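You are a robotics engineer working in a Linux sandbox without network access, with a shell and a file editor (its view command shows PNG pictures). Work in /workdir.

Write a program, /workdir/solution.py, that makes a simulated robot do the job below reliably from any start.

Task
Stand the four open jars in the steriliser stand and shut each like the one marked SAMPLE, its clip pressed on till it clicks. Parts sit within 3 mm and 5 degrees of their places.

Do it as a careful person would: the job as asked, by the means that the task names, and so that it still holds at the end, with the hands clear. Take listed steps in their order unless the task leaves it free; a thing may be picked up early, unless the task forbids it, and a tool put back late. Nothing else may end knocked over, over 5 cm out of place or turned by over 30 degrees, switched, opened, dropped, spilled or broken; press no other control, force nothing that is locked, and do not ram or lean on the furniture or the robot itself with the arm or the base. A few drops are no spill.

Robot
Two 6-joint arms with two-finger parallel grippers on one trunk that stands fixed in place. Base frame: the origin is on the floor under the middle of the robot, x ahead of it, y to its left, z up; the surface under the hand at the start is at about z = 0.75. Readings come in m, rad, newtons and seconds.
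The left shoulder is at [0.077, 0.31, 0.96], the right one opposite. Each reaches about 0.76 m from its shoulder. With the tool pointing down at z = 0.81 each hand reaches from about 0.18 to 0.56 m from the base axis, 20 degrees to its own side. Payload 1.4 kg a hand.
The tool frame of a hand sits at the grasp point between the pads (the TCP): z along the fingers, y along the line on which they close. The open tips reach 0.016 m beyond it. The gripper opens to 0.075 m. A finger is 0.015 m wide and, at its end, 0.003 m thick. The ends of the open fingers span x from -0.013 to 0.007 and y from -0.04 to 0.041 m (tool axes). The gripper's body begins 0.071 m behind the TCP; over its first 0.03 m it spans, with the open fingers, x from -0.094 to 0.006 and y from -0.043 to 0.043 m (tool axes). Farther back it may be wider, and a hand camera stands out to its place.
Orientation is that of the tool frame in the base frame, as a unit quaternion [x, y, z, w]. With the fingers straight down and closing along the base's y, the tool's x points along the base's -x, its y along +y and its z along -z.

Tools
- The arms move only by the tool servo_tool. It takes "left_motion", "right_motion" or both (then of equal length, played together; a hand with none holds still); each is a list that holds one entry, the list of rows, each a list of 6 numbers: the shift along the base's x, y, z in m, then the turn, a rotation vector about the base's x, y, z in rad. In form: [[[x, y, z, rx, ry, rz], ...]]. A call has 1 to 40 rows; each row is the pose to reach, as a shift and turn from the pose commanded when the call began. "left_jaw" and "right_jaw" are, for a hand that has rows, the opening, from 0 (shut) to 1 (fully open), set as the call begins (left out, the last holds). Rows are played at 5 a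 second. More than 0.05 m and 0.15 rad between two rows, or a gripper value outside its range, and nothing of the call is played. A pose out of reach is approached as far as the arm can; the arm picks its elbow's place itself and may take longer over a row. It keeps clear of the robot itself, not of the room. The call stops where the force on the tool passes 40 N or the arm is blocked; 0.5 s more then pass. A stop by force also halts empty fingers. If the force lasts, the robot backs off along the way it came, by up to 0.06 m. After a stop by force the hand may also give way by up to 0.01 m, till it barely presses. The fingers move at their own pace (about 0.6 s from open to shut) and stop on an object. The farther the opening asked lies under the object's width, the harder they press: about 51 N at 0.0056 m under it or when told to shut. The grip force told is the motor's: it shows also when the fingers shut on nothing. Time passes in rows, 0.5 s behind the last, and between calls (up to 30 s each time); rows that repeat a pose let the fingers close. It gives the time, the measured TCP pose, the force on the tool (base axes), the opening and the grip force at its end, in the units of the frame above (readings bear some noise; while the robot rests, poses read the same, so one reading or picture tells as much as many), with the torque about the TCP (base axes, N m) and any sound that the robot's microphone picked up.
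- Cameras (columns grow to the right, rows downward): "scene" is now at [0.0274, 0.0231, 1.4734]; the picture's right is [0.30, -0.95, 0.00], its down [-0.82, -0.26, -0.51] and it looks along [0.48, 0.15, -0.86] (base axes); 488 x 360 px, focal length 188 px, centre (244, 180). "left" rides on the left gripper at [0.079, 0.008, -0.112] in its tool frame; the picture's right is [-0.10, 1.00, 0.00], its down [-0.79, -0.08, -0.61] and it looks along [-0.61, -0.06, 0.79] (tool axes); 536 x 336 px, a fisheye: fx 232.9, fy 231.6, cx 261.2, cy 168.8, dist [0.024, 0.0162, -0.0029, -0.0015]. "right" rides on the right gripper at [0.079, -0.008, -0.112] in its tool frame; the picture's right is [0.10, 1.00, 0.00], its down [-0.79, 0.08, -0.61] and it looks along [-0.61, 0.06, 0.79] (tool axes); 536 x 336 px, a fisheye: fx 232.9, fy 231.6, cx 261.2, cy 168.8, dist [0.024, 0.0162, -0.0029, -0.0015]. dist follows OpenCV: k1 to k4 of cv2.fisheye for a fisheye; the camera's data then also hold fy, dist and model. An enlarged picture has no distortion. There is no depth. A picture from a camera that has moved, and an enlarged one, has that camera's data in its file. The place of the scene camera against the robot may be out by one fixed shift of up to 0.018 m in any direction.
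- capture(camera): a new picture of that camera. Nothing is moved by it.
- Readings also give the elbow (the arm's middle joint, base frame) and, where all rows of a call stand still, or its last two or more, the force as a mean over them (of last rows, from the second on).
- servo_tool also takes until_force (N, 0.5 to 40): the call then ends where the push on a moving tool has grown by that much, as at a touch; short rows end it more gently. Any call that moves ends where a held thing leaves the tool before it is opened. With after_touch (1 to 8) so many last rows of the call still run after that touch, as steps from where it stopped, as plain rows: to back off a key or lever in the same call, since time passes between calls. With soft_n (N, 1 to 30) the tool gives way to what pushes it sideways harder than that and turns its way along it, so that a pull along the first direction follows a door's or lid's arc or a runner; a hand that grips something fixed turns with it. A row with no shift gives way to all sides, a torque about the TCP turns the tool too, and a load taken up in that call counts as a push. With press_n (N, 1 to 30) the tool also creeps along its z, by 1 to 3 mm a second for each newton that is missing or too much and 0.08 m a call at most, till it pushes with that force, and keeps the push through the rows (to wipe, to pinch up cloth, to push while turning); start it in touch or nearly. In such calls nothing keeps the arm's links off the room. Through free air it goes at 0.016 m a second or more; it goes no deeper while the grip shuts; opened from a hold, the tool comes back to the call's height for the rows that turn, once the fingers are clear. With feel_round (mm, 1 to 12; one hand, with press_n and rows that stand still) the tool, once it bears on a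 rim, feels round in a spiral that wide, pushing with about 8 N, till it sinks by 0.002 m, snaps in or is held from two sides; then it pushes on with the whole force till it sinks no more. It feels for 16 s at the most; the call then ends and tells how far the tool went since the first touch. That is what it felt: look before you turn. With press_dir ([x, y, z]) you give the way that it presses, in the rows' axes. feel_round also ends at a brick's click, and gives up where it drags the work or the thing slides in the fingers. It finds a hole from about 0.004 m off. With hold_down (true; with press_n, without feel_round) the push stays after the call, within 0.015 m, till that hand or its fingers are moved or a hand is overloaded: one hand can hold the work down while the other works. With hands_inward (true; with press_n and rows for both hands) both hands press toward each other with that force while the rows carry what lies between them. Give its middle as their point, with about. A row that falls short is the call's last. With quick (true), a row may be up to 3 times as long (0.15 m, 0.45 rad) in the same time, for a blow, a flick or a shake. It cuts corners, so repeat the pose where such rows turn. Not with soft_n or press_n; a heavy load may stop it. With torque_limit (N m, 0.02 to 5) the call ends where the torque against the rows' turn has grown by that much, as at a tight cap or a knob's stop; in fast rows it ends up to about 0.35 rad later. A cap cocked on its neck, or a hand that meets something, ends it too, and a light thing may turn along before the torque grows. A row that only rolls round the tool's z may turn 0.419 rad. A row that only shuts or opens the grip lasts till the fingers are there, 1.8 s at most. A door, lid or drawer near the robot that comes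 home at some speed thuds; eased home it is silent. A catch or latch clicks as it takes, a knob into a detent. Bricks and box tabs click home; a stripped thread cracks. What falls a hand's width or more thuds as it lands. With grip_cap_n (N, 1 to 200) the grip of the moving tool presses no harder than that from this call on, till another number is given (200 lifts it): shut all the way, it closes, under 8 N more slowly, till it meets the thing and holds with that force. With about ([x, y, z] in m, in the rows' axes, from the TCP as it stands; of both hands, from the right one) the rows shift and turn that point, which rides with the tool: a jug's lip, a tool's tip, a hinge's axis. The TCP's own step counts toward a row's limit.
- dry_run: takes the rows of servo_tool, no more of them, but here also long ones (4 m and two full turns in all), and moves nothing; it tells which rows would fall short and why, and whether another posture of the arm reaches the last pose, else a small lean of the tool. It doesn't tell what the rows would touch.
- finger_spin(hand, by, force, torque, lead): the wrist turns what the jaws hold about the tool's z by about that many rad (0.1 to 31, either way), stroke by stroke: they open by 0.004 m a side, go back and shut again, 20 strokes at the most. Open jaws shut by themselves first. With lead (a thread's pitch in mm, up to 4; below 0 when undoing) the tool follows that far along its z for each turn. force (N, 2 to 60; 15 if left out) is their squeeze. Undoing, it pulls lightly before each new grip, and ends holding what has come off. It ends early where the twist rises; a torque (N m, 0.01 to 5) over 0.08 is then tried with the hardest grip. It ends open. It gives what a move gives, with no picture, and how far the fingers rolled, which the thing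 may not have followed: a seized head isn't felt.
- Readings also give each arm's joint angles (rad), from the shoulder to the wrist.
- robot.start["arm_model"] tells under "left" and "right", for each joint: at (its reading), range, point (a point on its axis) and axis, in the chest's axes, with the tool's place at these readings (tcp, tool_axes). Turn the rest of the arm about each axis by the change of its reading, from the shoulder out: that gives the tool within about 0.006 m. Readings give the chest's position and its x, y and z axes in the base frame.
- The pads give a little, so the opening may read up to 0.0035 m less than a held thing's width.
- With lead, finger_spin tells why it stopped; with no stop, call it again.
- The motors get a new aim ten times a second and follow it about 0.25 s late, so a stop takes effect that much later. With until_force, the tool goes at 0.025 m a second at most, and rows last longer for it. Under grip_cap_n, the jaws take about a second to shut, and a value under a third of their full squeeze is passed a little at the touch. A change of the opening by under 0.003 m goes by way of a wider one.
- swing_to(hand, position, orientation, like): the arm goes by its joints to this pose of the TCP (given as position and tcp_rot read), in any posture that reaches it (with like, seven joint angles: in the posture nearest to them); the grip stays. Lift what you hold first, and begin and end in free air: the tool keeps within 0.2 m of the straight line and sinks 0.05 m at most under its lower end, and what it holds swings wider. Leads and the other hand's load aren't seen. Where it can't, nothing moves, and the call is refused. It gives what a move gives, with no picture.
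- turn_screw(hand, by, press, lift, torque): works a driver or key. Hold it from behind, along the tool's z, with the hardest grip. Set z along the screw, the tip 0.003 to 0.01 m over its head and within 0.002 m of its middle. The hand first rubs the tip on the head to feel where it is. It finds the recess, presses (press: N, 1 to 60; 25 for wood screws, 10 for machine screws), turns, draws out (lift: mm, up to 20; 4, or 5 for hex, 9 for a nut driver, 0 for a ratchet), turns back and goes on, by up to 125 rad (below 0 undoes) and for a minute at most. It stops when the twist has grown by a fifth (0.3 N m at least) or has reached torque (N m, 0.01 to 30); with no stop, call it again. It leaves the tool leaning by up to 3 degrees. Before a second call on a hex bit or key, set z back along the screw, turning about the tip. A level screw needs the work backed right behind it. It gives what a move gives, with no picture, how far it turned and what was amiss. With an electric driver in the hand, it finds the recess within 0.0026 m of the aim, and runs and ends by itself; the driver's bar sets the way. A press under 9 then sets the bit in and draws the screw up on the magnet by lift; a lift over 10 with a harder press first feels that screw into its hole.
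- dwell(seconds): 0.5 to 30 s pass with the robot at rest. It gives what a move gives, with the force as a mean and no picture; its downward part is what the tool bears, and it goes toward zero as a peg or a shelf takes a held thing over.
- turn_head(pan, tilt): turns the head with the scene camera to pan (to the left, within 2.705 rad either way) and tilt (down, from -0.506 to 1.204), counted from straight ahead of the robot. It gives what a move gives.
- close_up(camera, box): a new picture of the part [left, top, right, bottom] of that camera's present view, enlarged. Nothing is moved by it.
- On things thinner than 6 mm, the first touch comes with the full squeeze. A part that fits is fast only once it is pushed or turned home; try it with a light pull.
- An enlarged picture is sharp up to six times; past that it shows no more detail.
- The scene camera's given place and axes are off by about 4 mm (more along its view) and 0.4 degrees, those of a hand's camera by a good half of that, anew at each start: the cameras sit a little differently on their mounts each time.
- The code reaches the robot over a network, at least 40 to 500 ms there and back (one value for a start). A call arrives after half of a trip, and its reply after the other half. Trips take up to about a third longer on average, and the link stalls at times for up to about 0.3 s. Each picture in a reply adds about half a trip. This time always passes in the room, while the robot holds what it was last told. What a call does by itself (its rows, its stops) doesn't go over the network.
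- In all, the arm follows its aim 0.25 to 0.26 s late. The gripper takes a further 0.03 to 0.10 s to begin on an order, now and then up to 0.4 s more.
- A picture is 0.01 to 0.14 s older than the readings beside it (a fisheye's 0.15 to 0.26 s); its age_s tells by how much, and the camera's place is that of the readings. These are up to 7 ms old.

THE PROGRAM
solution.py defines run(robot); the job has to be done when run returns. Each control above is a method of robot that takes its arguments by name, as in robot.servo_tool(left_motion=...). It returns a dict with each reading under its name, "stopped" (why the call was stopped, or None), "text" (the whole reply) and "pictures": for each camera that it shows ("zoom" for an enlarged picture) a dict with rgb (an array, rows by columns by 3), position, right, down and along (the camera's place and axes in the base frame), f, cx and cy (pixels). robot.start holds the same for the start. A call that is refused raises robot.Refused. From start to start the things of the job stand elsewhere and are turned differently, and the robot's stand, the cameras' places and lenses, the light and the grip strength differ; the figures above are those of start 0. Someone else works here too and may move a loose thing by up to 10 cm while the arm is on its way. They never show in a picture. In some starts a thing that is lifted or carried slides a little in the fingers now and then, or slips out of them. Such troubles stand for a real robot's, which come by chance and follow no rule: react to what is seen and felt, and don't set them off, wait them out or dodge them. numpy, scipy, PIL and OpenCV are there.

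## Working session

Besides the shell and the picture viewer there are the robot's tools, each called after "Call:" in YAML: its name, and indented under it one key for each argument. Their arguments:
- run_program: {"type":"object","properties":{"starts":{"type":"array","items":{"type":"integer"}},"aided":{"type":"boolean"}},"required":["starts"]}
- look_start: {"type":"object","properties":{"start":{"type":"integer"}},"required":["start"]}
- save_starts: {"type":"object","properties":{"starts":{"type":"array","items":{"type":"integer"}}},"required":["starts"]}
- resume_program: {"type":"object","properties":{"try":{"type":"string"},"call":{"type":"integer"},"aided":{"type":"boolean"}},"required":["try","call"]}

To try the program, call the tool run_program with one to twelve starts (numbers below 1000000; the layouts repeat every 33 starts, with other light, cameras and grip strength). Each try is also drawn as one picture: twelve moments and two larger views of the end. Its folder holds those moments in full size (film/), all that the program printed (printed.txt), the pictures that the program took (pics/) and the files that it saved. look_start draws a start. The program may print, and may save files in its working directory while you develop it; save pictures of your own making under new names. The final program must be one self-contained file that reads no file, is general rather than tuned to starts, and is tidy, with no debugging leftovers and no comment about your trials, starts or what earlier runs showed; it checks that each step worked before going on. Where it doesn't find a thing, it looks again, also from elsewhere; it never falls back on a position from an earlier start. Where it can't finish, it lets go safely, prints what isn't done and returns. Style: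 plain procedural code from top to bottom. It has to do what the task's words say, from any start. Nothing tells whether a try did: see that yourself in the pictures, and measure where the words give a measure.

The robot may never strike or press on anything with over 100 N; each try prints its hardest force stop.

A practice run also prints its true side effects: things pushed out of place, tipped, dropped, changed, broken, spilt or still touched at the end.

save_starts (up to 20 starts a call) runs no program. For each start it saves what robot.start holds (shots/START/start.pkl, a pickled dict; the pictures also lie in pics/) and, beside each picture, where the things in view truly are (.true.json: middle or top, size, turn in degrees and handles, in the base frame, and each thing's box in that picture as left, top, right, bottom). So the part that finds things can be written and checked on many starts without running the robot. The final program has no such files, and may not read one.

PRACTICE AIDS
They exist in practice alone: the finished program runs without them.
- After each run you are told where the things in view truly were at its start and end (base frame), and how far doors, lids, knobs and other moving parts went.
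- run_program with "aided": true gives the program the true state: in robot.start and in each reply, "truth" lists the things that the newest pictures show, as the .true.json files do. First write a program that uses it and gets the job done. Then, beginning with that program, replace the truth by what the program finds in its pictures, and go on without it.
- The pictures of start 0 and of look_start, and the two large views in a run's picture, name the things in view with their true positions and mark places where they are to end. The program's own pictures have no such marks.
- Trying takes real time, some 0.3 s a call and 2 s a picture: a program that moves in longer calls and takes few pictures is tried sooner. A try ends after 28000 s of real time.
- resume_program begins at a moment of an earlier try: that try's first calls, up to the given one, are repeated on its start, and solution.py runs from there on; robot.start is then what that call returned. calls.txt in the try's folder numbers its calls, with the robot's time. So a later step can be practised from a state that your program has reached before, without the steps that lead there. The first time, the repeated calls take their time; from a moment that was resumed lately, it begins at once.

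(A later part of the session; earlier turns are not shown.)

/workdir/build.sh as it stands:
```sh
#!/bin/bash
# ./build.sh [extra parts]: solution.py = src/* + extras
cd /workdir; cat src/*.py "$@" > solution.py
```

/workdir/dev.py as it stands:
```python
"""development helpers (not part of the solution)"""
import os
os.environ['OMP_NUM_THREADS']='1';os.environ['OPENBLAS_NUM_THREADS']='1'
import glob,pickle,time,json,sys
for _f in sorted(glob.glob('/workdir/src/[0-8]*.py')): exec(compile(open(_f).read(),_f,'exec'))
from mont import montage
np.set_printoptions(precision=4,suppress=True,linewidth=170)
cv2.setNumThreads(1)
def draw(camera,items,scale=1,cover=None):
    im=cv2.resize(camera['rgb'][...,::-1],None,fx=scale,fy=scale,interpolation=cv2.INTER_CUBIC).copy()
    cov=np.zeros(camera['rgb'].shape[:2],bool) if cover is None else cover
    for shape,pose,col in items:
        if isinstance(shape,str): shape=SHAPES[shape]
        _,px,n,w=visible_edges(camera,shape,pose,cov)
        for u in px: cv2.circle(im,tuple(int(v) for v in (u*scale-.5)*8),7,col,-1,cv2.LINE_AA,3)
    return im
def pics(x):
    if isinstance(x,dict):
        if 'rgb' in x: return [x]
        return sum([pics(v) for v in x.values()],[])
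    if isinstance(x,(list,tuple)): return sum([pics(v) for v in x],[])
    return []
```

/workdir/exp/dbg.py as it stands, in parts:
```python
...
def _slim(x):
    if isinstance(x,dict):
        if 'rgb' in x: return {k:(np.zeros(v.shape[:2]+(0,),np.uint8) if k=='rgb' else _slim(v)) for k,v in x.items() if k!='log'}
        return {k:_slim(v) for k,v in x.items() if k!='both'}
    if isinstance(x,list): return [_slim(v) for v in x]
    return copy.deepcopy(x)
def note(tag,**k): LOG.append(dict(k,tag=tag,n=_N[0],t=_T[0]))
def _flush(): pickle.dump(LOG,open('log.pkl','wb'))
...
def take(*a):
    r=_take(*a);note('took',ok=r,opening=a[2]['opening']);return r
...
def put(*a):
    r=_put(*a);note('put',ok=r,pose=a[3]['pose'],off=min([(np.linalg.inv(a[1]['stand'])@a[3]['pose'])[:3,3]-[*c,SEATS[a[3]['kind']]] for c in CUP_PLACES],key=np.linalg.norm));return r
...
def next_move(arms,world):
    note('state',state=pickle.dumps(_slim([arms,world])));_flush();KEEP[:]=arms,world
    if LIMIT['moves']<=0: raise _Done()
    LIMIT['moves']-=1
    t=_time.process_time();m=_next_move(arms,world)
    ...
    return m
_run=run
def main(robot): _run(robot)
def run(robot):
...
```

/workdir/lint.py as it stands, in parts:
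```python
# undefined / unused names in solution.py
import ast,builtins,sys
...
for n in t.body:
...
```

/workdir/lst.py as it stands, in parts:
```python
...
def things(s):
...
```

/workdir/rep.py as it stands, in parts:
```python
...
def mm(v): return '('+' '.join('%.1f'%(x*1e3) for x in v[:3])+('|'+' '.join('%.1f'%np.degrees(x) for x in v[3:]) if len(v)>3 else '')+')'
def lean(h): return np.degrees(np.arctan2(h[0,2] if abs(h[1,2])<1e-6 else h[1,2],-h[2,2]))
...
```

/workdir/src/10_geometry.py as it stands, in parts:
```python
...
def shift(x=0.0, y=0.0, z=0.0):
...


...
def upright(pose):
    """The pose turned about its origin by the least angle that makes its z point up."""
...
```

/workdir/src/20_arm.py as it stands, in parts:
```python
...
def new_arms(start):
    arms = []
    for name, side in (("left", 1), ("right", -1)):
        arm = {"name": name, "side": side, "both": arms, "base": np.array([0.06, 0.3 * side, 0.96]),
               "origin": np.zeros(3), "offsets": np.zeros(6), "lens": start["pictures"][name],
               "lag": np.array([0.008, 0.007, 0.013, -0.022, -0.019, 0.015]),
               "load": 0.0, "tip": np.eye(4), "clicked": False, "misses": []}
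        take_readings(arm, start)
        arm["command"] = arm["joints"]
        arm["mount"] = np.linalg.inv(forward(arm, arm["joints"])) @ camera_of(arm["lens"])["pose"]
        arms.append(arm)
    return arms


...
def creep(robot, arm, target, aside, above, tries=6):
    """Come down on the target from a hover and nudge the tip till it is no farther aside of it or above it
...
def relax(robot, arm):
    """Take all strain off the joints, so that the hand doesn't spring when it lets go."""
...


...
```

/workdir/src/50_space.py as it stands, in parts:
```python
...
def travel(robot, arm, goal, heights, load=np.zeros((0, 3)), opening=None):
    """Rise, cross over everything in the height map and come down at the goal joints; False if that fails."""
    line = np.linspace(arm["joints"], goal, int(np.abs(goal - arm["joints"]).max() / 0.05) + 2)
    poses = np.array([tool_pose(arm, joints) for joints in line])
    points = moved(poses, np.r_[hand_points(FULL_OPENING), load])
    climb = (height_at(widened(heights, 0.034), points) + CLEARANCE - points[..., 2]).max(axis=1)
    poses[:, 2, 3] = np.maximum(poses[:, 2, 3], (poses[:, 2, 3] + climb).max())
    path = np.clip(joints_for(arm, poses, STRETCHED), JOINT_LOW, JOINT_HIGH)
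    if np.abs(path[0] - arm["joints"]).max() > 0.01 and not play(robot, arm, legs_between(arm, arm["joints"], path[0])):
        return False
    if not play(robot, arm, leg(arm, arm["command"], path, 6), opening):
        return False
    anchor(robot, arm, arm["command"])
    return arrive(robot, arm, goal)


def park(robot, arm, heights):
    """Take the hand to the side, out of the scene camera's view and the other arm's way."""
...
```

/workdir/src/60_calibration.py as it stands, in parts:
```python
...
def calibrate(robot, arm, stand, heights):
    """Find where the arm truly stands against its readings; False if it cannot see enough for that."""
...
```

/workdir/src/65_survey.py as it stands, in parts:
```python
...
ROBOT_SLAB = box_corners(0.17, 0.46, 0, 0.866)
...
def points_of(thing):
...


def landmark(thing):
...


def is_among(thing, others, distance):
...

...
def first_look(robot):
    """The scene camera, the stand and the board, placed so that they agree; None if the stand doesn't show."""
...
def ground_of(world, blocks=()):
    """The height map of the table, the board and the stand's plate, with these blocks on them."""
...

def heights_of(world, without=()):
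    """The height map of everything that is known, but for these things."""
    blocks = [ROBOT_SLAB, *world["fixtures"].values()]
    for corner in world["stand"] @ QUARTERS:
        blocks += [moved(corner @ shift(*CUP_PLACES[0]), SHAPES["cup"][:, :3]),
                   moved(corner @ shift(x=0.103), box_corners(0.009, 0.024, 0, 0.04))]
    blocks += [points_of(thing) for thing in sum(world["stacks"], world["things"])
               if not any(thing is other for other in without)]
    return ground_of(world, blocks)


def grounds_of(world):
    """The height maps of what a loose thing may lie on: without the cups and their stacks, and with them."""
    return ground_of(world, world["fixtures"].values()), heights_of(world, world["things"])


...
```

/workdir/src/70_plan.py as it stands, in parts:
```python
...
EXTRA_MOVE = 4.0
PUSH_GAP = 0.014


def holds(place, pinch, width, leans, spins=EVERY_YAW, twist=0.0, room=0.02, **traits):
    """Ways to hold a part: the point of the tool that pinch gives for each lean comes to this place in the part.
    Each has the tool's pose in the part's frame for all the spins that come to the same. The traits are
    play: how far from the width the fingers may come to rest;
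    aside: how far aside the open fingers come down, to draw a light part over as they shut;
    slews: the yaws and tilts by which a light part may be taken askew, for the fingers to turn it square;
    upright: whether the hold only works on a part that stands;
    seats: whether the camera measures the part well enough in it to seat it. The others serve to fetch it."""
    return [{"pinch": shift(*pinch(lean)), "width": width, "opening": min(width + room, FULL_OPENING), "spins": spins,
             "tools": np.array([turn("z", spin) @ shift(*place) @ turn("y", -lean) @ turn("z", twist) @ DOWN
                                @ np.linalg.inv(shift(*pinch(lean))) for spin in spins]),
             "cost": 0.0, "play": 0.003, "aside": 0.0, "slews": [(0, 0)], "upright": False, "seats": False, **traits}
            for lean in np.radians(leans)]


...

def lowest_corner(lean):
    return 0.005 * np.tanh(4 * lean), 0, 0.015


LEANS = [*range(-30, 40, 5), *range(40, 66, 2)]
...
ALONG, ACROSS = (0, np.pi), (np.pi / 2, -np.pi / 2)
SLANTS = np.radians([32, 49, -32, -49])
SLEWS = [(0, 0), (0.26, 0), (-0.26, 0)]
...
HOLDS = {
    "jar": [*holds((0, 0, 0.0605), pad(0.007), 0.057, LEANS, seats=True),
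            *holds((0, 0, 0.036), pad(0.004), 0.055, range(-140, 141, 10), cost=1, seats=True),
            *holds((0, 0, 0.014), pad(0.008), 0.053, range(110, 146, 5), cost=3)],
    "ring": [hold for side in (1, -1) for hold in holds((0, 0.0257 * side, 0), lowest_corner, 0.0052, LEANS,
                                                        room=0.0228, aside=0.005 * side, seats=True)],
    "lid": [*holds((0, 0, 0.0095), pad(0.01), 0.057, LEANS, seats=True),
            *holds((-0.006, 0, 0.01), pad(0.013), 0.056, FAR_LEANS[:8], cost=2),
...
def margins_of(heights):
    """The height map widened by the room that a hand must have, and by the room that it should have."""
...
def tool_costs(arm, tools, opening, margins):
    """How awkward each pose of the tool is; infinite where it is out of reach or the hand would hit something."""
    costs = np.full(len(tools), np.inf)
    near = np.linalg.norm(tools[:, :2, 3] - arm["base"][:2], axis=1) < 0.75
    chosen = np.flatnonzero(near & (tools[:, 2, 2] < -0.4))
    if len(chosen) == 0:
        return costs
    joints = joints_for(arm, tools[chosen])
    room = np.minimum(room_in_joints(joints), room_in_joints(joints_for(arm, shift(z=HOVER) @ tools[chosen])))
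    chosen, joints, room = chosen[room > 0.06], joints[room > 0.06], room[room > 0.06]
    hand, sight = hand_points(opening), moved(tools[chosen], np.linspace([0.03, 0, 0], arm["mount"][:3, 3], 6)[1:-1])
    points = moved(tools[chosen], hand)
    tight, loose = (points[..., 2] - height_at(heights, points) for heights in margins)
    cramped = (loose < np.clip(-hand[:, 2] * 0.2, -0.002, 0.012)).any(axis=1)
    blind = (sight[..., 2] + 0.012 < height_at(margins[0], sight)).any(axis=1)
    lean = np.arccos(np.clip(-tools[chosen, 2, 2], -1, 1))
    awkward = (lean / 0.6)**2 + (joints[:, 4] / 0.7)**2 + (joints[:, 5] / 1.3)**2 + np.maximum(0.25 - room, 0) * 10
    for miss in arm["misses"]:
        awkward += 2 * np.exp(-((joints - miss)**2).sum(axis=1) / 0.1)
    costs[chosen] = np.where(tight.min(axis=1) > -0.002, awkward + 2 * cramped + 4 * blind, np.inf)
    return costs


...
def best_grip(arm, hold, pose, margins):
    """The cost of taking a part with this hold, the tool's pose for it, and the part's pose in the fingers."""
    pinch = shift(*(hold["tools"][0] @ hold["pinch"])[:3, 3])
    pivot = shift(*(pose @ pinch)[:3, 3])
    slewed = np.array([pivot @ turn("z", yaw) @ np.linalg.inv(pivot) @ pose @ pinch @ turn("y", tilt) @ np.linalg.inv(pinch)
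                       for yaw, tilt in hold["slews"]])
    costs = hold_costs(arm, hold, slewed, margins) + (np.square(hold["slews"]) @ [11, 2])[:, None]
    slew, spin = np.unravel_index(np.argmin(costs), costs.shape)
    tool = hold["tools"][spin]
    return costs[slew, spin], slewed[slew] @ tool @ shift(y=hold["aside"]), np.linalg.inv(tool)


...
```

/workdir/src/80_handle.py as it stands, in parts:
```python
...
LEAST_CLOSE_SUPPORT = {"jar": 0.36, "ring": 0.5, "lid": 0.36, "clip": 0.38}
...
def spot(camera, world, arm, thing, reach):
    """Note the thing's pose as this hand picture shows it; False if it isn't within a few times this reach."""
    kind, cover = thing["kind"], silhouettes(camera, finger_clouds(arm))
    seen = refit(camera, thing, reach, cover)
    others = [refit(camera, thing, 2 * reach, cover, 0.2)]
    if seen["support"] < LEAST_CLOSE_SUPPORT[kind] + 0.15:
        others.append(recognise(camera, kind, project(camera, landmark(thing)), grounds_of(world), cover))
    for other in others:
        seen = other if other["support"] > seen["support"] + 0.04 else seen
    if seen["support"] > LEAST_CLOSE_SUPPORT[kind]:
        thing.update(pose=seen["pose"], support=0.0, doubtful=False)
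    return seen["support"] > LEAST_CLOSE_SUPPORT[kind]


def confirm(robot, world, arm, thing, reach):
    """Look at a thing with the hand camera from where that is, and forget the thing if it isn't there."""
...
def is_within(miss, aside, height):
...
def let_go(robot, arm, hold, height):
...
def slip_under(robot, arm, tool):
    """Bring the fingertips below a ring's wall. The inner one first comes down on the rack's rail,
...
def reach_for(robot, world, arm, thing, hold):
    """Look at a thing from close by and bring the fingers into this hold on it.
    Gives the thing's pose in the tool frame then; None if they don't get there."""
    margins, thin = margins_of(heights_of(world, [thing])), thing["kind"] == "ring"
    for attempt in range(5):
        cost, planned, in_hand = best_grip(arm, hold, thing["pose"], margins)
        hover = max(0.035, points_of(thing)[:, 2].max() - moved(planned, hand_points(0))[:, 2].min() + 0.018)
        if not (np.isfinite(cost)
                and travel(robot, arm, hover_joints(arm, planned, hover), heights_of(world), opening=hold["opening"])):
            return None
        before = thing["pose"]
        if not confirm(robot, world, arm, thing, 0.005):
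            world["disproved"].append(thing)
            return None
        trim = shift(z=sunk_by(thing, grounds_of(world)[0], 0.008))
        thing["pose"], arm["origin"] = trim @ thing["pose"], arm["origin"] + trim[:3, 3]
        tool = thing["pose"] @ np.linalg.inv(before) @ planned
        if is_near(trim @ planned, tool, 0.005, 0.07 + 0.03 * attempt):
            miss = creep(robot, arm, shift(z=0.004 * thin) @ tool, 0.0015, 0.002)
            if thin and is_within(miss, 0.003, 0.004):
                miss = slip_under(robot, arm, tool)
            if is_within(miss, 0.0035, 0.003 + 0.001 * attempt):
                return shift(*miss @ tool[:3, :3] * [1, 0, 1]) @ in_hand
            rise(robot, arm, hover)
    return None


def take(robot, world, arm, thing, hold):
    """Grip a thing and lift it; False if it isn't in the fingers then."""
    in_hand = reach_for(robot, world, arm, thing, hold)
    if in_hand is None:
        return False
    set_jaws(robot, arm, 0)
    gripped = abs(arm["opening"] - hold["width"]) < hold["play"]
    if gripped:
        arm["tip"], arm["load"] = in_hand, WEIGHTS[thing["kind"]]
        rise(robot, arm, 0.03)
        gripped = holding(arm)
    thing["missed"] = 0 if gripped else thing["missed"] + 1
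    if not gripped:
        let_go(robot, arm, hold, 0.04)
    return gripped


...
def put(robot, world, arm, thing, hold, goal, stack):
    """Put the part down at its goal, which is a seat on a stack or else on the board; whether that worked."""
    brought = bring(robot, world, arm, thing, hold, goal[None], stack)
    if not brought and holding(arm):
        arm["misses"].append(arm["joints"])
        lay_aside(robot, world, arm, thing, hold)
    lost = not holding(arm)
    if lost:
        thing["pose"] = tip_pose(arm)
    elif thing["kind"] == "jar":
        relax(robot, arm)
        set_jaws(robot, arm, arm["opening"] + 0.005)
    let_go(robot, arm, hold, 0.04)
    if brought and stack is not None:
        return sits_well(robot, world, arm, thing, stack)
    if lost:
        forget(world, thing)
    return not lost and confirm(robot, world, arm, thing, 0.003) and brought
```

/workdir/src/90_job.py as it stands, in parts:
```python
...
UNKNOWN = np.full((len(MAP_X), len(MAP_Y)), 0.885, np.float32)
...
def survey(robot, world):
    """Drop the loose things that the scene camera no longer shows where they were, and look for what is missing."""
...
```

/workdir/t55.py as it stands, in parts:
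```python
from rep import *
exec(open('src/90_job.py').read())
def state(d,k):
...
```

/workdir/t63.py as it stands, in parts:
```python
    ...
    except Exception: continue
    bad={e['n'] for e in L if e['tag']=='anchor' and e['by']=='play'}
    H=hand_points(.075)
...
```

```bash
cd /workdir && cp -r src /tmp/src_bak5
python3 - <<'E'
import re
def sub(f,a,b,n=1):
    s=open('src/'+f).read();assert s.count(a)>=1,(f,a);assert n!=1 or s.count(a)==1,(f,a,s.count(a));open('src/'+f,'w').write(s.replace(a,b))
# ring holds
sub('70_plan.py','''    aside: how far aside the open fingers come down, to draw a light part over as they shut;
''','''    thin: whether the fingertips have to touch what the part lies on;
''')
sub('70_plan.py','"aside": 0.0,','"thin": False,')
sub('70_plan.py','''def lowest_corner(lean):
    return 0.005 * np.tanh(4 * lean), 0, 0.015
''','''def fingertip(lean):
    """The point level with the lowest corner of a leaning finger, a little way in from that corner."""
    x = 0.003 * np.tanh(4 * lean)
    return x, 0, 0.015 + (0.006 - abs(x)) * np.tan(abs(lean))
''')
sub('70_plan.py','''    "ring": [hold for side in (1, -1) for hold in holds((0, 0.0257 * side, 0), lowest_corner, 0.0052, LEANS,
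                                                        room=0.0228, aside=0.005 * side, seats=True)],
''','''    "ring": [hold for side in (1, -1) for hold in holds((0, 0.0257 * side, 0), fingertip, 0.0052, LEANS,
                                                        OFF_TAB - side * np.pi / 2, room=0.012, thin=True, seats=True)],
''')
sub('70_plan.py','''SLANTS =''','''OFF_TAB = np.radians(np.arange(30, 331, 10))
SLANTS =''')
sub('70_plan.py','''    """The cost of taking a part with this hold, the tool's pose for it, and the part's pose in the fingers."""
''','''    """The cost of taking a part with this hold, the tool's pose for it, and the part's pose in the fingers.
    A ring is best taken aslant, where its wall crosses a rail of the rack; elsewhere it overhangs and tips."""
''')
sub('70_plan.py','''    slew, spin = np.unravel_index''','''    costs += hold["thin"] * 30 * (np.abs((pose @ hold["tools"])[:, 0, 1]) - 0.76)**2
    slew, spin = np.unravel_index''')
sub('70_plan.py','slewed[slew] @ tool @ shift(y=hold["aside"]),','slewed[slew] @ tool,')
sub('70_plan.py','''    costs[chosen] = np.where(tight.min(axis=1) > -0.002, awkward + 2 * cramped + 4 * blind, np.inf)
''','''    free = (tight.min(axis=1) > -0.002) & (np.linalg.norm(points[..., :2] - arm["base"][:2], axis=2).min(axis=1) > SHOULDER_ROOM)
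    costs[chosen] = np.where(free, awkward + 2 * cramped + 4 * blind, np.inf)
''')
sub('70_plan.py','PUSH_GAP = 0.014\n','PUSH_GAP = 0.014\nSHOULDER_ROOM = 0.068\n')
s=open('src/80_handle.py').read()
s=re.sub(r'def slip_under.*?\n\n\n','',s,flags=re.S,count=1);open('src/80_handle.py','w').write(s)
sub('80_handle.py','''    margins, thin = margins_of(heights_of(world, [thing])), thing["kind"] == "ring"
''','''    margins = margins_of(heights_of(world, [thing]))
''')
sub('80_handle.py','''            miss = creep(robot, arm, shift(z=0.004 * thin) @ tool, 0.0015, 0.002)
            if thin and is_within(miss, 0.003, 0.004):
                miss = slip_under(robot, arm, tool)
''','''            miss = creep(robot, arm, shift(z=0.004 * hold["thin"]) @ tool, 0.0015, 0.002)
            if hold["thin"] and is_within(miss, 0.003, 0.004):
                miss = creep(robot, arm, shift(z=-0.0025) @ tool, 0.005, 0.001, tries=2) + [0, 0, 0.0025]
''')
# world model
sub('80_handle.py','''        seen = other if other["support"] > seen["support"] + 0.04 else seen
    if seen["support"] > LEAST_CLOSE_SUPPORT[kind]:
        thing.update(pose=seen["pose"], support=0.0, doubtful=False)
    return seen["support"] > LEAST_CLOSE_SUPPORT[kind]
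''','''        lead = 0.04 + 2 * np.linalg.norm(landmark(other) - landmark(thing))
        seen = other if other["support"] > seen["support"] + lead else seen
    if seen["support"] < LEAST_CLOSE_SUPPORT[kind]:
        return False
    thing.update(pose=seen["pose"], support=0.0, doubtful=False)
    world["things"] = [other for other in world["things"] if other is thing or not is_among(other, [thing], 0.02)]
    return True
''')
sub('80_handle.py','''    in_hand = reach_for(robot, world, arm, thing, hold)
    if in_hand is None:
        return False
''','''    thing["missed"] += 1
    in_hand = reach_for(robot, world, arm, thing, hold)
    if in_hand is None:
        return False
''')
sub('80_handle.py','''    thing["missed"] = 0 if gripped else thing["missed"] + 1
    if not gripped:
        let_go(robot, arm, hold, 0.04)
    return gripped
''','''    if gripped:
        thing["missed"] = 0
    else:
        let_go(robot, arm, hold, 0.04)
        confirm(robot, world, arm, thing, 0.005)
    return gripped
''')
sub('80_handle.py','arm["misses"].append(arm["joints"])','arm["misses"].append(arm["goal"])')
sub('90_job.py','arm["misses"].append(arm["joints"])','arm["misses"].append(arm["goal"])')
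sub('20_arm.py','arm["command"] = arm["joints"]\n        arm["mount"]','arm["command"] = arm["goal"] = arm["joints"]\n        arm["mount"]')
sub('50_space.py','''    line = np.linspace(arm["joints"], goal,''','''    arm["goal"] = goal
    line = np.linspace(arm["joints"], goal,''')
sub('65_survey.py','''def heights_of(world, without=()):
    """The height map of everything that is known, but for these things."""
    blocks = [ROBOT_SLAB, *world["fixtures"].values()]
''','''def blocks_of(world, without):
    """The fixtures, the stand's cups and handles and all things but these, each as a cloud of points."""
    blocks = list(world["fixtures"].values())
''')
sub('65_survey.py','''    blocks += [points_of(thing) for thing in sum(world["stacks"], world["things"])
               if not any(thing is other for other in without)]
    return ground_of(world, blocks)
''','''    return blocks + [points_of(thing) for thing in sum(world["stacks"], world["things"])
                     if not any(thing is other for other in without)]


def heights_of(world, without=()):
    """The height map of everything that is known, but for these things."""
    return ground_of(world, [ROBOT_SLAB, *blocks_of(world, without)])
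''')
sub('65_survey.py','''    """The height maps of what a loose thing may lie on: without the cups and their stacks, and with them."""
    return ground_of(world, world["fixtures"].values()), heights_of(world, world["things"])
''','''    """The height maps of what a loose thing may lie on: with the fixtures, with the stacks too, and with neither."""
    return [ground_of(world, blocks) for blocks in (world["fixtures"].values(), blocks_of(world, world["things"]), ())]
''')
E
grep -n "grounds\b\|grounds\[" src/*.py | cut -c1-170; sed -i "s/if e\['tag'\]=='anchor' and e\['by'\]=='play'/if e['tag']=='anchor' and e.get('by')=='play'/" t63.py; python3 t63.py | cut -c1-200 | head -24; python3 - <<'E'
from lst import *
for s in (0,1,2,3,5,9,12):
    try: T=things(s)
    except Exception as e: print(e);continue
    print(s,[(t['centre'][:2] if 'centre' in t else t, t.get('yaw')) for t in T if 'ring' in t['name'] and 'spring' not in t['name']])
E
```

```text
src/65_survey.py:146:def recognise(camera, kind, pixel, grounds, cover):
src/65_survey.py:147:    """The thing of this kind that best explains the picture round a coloured patch, on any of the grounds."""
src/65_survey.py:151:        for floor in {floor_under(camera, pixel, height, ground) for ground in grounds}:
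src/65_survey.py:158:    return slid(camera, thing, max(sunk_by(thing, grounds[0], 0.03), 0))
src/65_survey.py:278:            grounds, found = grounds_of(world), []
src/65_survey.py:281:                found.append(recognise(camera, kind, pixel, grounds, cover))
0.043 0.073 033_start150 201 travel False [-0.35 -0.35  2.34  1.   -0.03  0.02] 19 (38.9 -19.1 58.6)
0.044 0.072 033_start150 205 travel False [-0.36 -0.35  2.35  0.99 -0.03  0.02] 21 (39.4 -19.3 56.7)
0.044 0.065 033_start150 204 arrive True [-0.36 -0.34  2.38  0.95 -0.03  0.02] 1 (39.8 -19.4 48.1)
0.048 0.069 026_start98 95 travel False [-0.02 -0.36  2.36  0.95  0.04 -0.03] 21 (47.3 5.8 50.2)
0.048 0.073 026_start98 91 travel False [-0.02 -0.35  2.34  0.97  0.02 -0.02] 28 (48.0 2.9 55.0)
0.048 0.071 033_start135 92 travel False [-0.05 -0.35  2.35  0.96 -0.04  0.03] 25 (47.4 -8.4 52.5)
0.048 0.061 026_start98 94 arrive True [-0.02 -0.34  2.41  0.89  0.03 -0.03] 4 (48.1 5.7 36.5)
0.050 0.069 033_start135 96 travel False [-0.06 -0.35  2.36  0.94 -0.03  0.02] 22 (48.9 -7.7 48.7)
0.050 0.061 033_start135 95 arrive True [-0.06 -0.33  2.41  0.87 -0.02  0.02] 1 (49.6 -7.7 33.9)
0.062 0.086 033_start150 215 travel False [-0.25 -0.38  2.36  1.   -0.03  0.44] 18 (29.7 -54.6 59.6)
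0.063 0.063 033_start150 217 arrive False [-0.25 -0.31  2.52  0.76 -0.01  0.44] 22 (32.5 -54.0 7.6)
0.066 0.093 026_start98 144 travel False [ 0.08 -0.27  2.3   1.04  0.02  0.41] 19 (57.6 -33.0 65.6)
0.067 0.092 033_start135 183 travel False [-0.14 -0.26  2.3   1.03 -0.04 -0.4 ] 19 (61.2 26.8 63.6)
0.067 0.089 033_start135 192 travel False [-0.14 -0.22  2.31  1.01 -0.03 -0.38] 29 (62.5 25.0 58.8)
0.067 0.069 033_start135 185 arrive False [-0.15 -0.2   2.45  0.8  -0.02 -0.39] 24 (61.8 27.0 14.6)
0.068 0.069 033_start135 191 rise False [-0.14 -0.14  2.45  0.78 -0.03 -0.38] 27 (63.5 25.1 10.0)
0.069 0.070 026_start98 146 arrive False [ 0.09 -0.19  2.45  0.8   0.04  0.4 ] 21 (60.8 -31.5 14.7)
0.069 0.129 033_start150 224 travel False [-0.22 -0.37  2.15  1.23 -0.03  0.48] 30 (34.9 -60.0 114.9)
0.070 0.070 033_start150 223 rise False [-0.22 -0.27  2.52  0.75 -0.03  0.48] 21 (34.9 -60.1 6.9)
0.070 0.088 026_start89 177 travel False [-0.63 -0.28  2.29  0.94  0.04  0.3 ] 22 (41.4 -56.3 53.1)
0.070 0.085 033_start147 139 travel False [-0.05 -0.3   2.31  0.89 -0.    0.05] 28 (69.4 -11.0 47.0)
0.070 0.082 033_start147 144 travel False [-0.05 -0.3   2.32  0.87  0.02  0.05] 25 (69.6 -10.9 42.7)
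0.071 0.071 033_start147 141 arrive False [-0.05 -0.23  2.46  0.66  0.02  0.05] 23 (70.1 -11.1 -2.2)
0.071 0.088 033_start138 555 travel False [ 0.   -0.13  2.29  0.97  0.02 -0.03] 24 (71.3 5.3 51.1)
0 [([0.329, 0.525], 90.0), ([0.403, 0.525], 105.0), ([0.477, 0.525], 120.0), ([0.551, 0.525], 135.0)]
1 [([0.379, 0.425], 90.0), ([0.453, 0.425], 105.0), ([0.527, 0.425], 120.0), ([0.601, 0.425], 135.0)]
2 [([0.329, 0.525], 90.0), ([0.403, 0.525], 105.0), ([0.477, 0.525], 120.0), ([0.551, 0.525], 135.0)]
3 [([0.274, 0.474], 90.0), ([0.348, 0.475], 105.0), ([0.422, 0.475], 120.0), ([0.496, 0.475], 135.0)]
5 [([0.379, 0.425], 90.0), ([0.453, 0.425], 105.0), ([0.527, 0.425], 120.0), ([0.601, 0.425], 135.0)]
9 [([0.379, 0.475], 90.0), ([0.453, 0.475], 105.0), ([0.527, 0.475], 120.0), ([0.601, 0.475], 135.0)]
12 [([0.429, 0.525], 90.0), ([0.503, 0.525], 105.0), ([0.577, 0.525], 120.0), ([0.651, 0.525], 135.0)]
```

```bash
cd /workdir && cat > exp/rings.py <<'E'

def main(robot):
    arms=new_arms(robot.start);arm=arms[0]
    for a in arms: park(robot,a,UNKNOWN)
    world=first_look(robot);calibrate(robot,arm,world['stand'],UNKNOWN);park(robot,arm,UNKNOWN)
    survey(robot,world);rng=np.random.default_rng(int(arm['offsets'][0]*1e6)%1000)
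    note('state',state=pickle.dumps(_slim([arms,world])))
    fails=0
    for k in range(22):
        rings=sorted([t for t in world['things'] if t['kind']=='ring'],key=lambda t:t['pose'][0,3])
        if not rings: break
        ring=rings[k%len(rings)];mg=margins_of(heights_of(world,[ring]))
        c=np.array([best_grip(arm,h,ring['pose'],mg)[0] if 0<=np.degrees(np.arccos(-h['tools'][0][2,2]))<41 and (h['pinch'][0,3]>=0) else np.inf for h in HOLDS['ring']])
        if not np.isfinite(c).any(): continue
        hold=HOLDS['ring'][rng.choice(np.flatnonzero(c<c.min()+1.3))];o=arm['origin']
        note('move',kind='ring',arm='left',pose=ring['pose'].copy(),goal=ring['pose'].copy(),final=False,cost=0,hold=hold['tools'][0],cpu=0)
        if take(robot,world,arm,ring,hold):
            put(robot,world,arm,ring,hold,upright(ring['pose']),None)
        else: fails+=1
        arm['origin']=o;_flush()
        if sum(t['kind']=='ring' for t in world['things'])<4:
            park(robot,arm,UNKNOWN);survey(robot,world)
    print(fails)
E
sed -i 's/^def main(robot):$/def main(robot):/' exp/rings.py; ./build.sh exp/dbg.py exp/rings.py && python3 lint.py | tail -15; python3 - <<'E'
from t55 import *
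import time
arms,w=state('033_start141',6)
for a in arms: a['misses']=[]
for t in w['things']:
    if t['kind']=='ring':
        mg=margins_of(heights_of(w,[t]));t0=time.time()
        out=[]
        for h in HOLDS['ring']:
            c,tool,ih=best_grip(arms[0],h,t['pose'],mg)
            if np.isfinite(c) and h['pinch'][0,3]>=0: out.append('%d:%.1f@%d'%(round(lean(h['tools'][0])),c,np.degrees(np.arccos(abs(tool[0,1])))))
        print(mm(t['pose'][:3,3]),' '.join(out[:10]),'...',time.time()-t0)
t0=time.time();m=next_move(arms,w);print(m['cost'],lean(m['hold']['tools'][0]),time.time()-t0)
E
```

```text
shadows joints_for {'lower'}
shadows patches {'level'}
unused local pad {'lean'}
shadows resting_poses {'spot'}
undefined next_move {'_Done'}
undefined run {'_Done', '_Spy'}
unused {'_', 'base64'}
long [868, 930, 970, 1039, 1139, 1161, 1208, 1291, 1449, 1548, 1732, 1772, 1787, 1788, 1794, 1798, 1804, 1809, 1812, 1818, 1839, 1862, 1865]
(519.5 482.6 776.0) 0:1.9@31 -4:2.7@28 -9:2.8@28 -13:2.3@51 -17:1.2@28 -22:1.4@28 -27:1.8@28 -31:2.2@28 -36:3.3@41 -38:3.6@41 ... 0.05442476272583008
(593.9 482.8 776.0) -22:5.7@14 -27:5.1@14 -31:5.6@14 -36:4.8@55 -38:4.3@55 -40:4.2@55 -42:4.5@55 -44:4.7@55 -46:5.0@55 -48:5.2@55 ... 0.05519676208496094
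(445.2 482.5 776.0) 0:0.1@43 -4:0.1@43 -9:0.2@43 -13:0.4@43 -17:0.5@43 -22:0.8@43 -27:1.0@43 -31:1.4@43 -36:1.7@43 -38:1.9@43 ... 0.05582284927368164
(371.0 482.3 776.0) 0:0.1@38 -4:0.1@38 -9:0.2@38 -13:0.3@38 -17:0.5@38 -22:0.7@38 -27:1.0@38 -31:1.4@38 -36:1.7@38 -38:1.9@38 ... 0.0574338436126709
2.3490201406166538 26.565051177077986 0.3699362277984619
```

```bash
cd /workdir && grep -n "def lean" -A2 rep.py; sed -i 's/^def lean(\(.*\)):.*$/def lean(T): return np.degrees(np.arccos(np.clip(-T[2,2],-1,1)))/' rep.py; python3 - <<'E'
from t55 import *
import time
for run,k in (('033_start141',6),('027_start112',8)):
  arms,w=state(run,k)
  for a in arms: a['misses']=[]
  for t in w['things']:
    if t['kind']=='ring':
        mg=margins_of(heights_of(w,[t]))
        out=[]
        for h in HOLDS['ring'][len(LEANS):]:
            c,tool,ih=best_grip(arms[0],h,t['pose'],mg)
            if np.isfinite(c) and h['pinch'][0,3]>=0: out.append('%d:%.1f@%d'%(round(lean(h['tools'][0])),c,np.degrees(np.arccos(abs(tool[0,1])))))
        print(mm(t['pose'][:3,3]),' '.join(out[:14]))
E
```

```text
9:def lean(h): return np.degrees(np.arctan2(h[0,2] if abs(h[1,2])<1e-6 else h[1,2],-h[2,2]))
10-def show(d,ns,out='pics/m.png',cols=4,scale=.75,plain=False):
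11-    L=load(d);ims=[]
(519.5 482.6 776.0) 0:0.8@41 5:0.8@41 10:1.0@41 15:0.5@38 20:0.7@38 25:0.9@38 30:1.2@38 35:1.6@38 40:2.0@38 42:2.2@38 44:2.4@48 46:2.6@48 48:2.8@48 50:3.0@48
(593.9 482.8 776.0) 25:2.6@55 30:1.2@44 35:1.5@44 40:1.9@44 42:2.1@44 44:2.3@44 46:2.5@44 48:2.7@44 50:2.9@44 52:4.6@45 54:4.9@45 56:5.8@35 58:8.2@35 60:8.6@35
(445.2 482.5 776.0) 0:0.1@43 5:0.2@43 10:0.3@43 15:0.4@43 20:0.6@43 25:0.8@43 30:1.1@43 35:1.5@43 40:1.9@43 42:2.1@43 44:2.2@43 46:2.4@43 48:2.6@43 50:2.8@43
(371.0 482.3 776.0) 0:0.1@38 5:0.2@38 10:0.3@38 15:0.4@38 20:0.6@38 25:0.9@38 30:1.2@38 35:1.5@38 40:1.9@38 42:2.1@38 44:2.3@38 46:2.5@48 48:2.7@48 50:2.9@48
```

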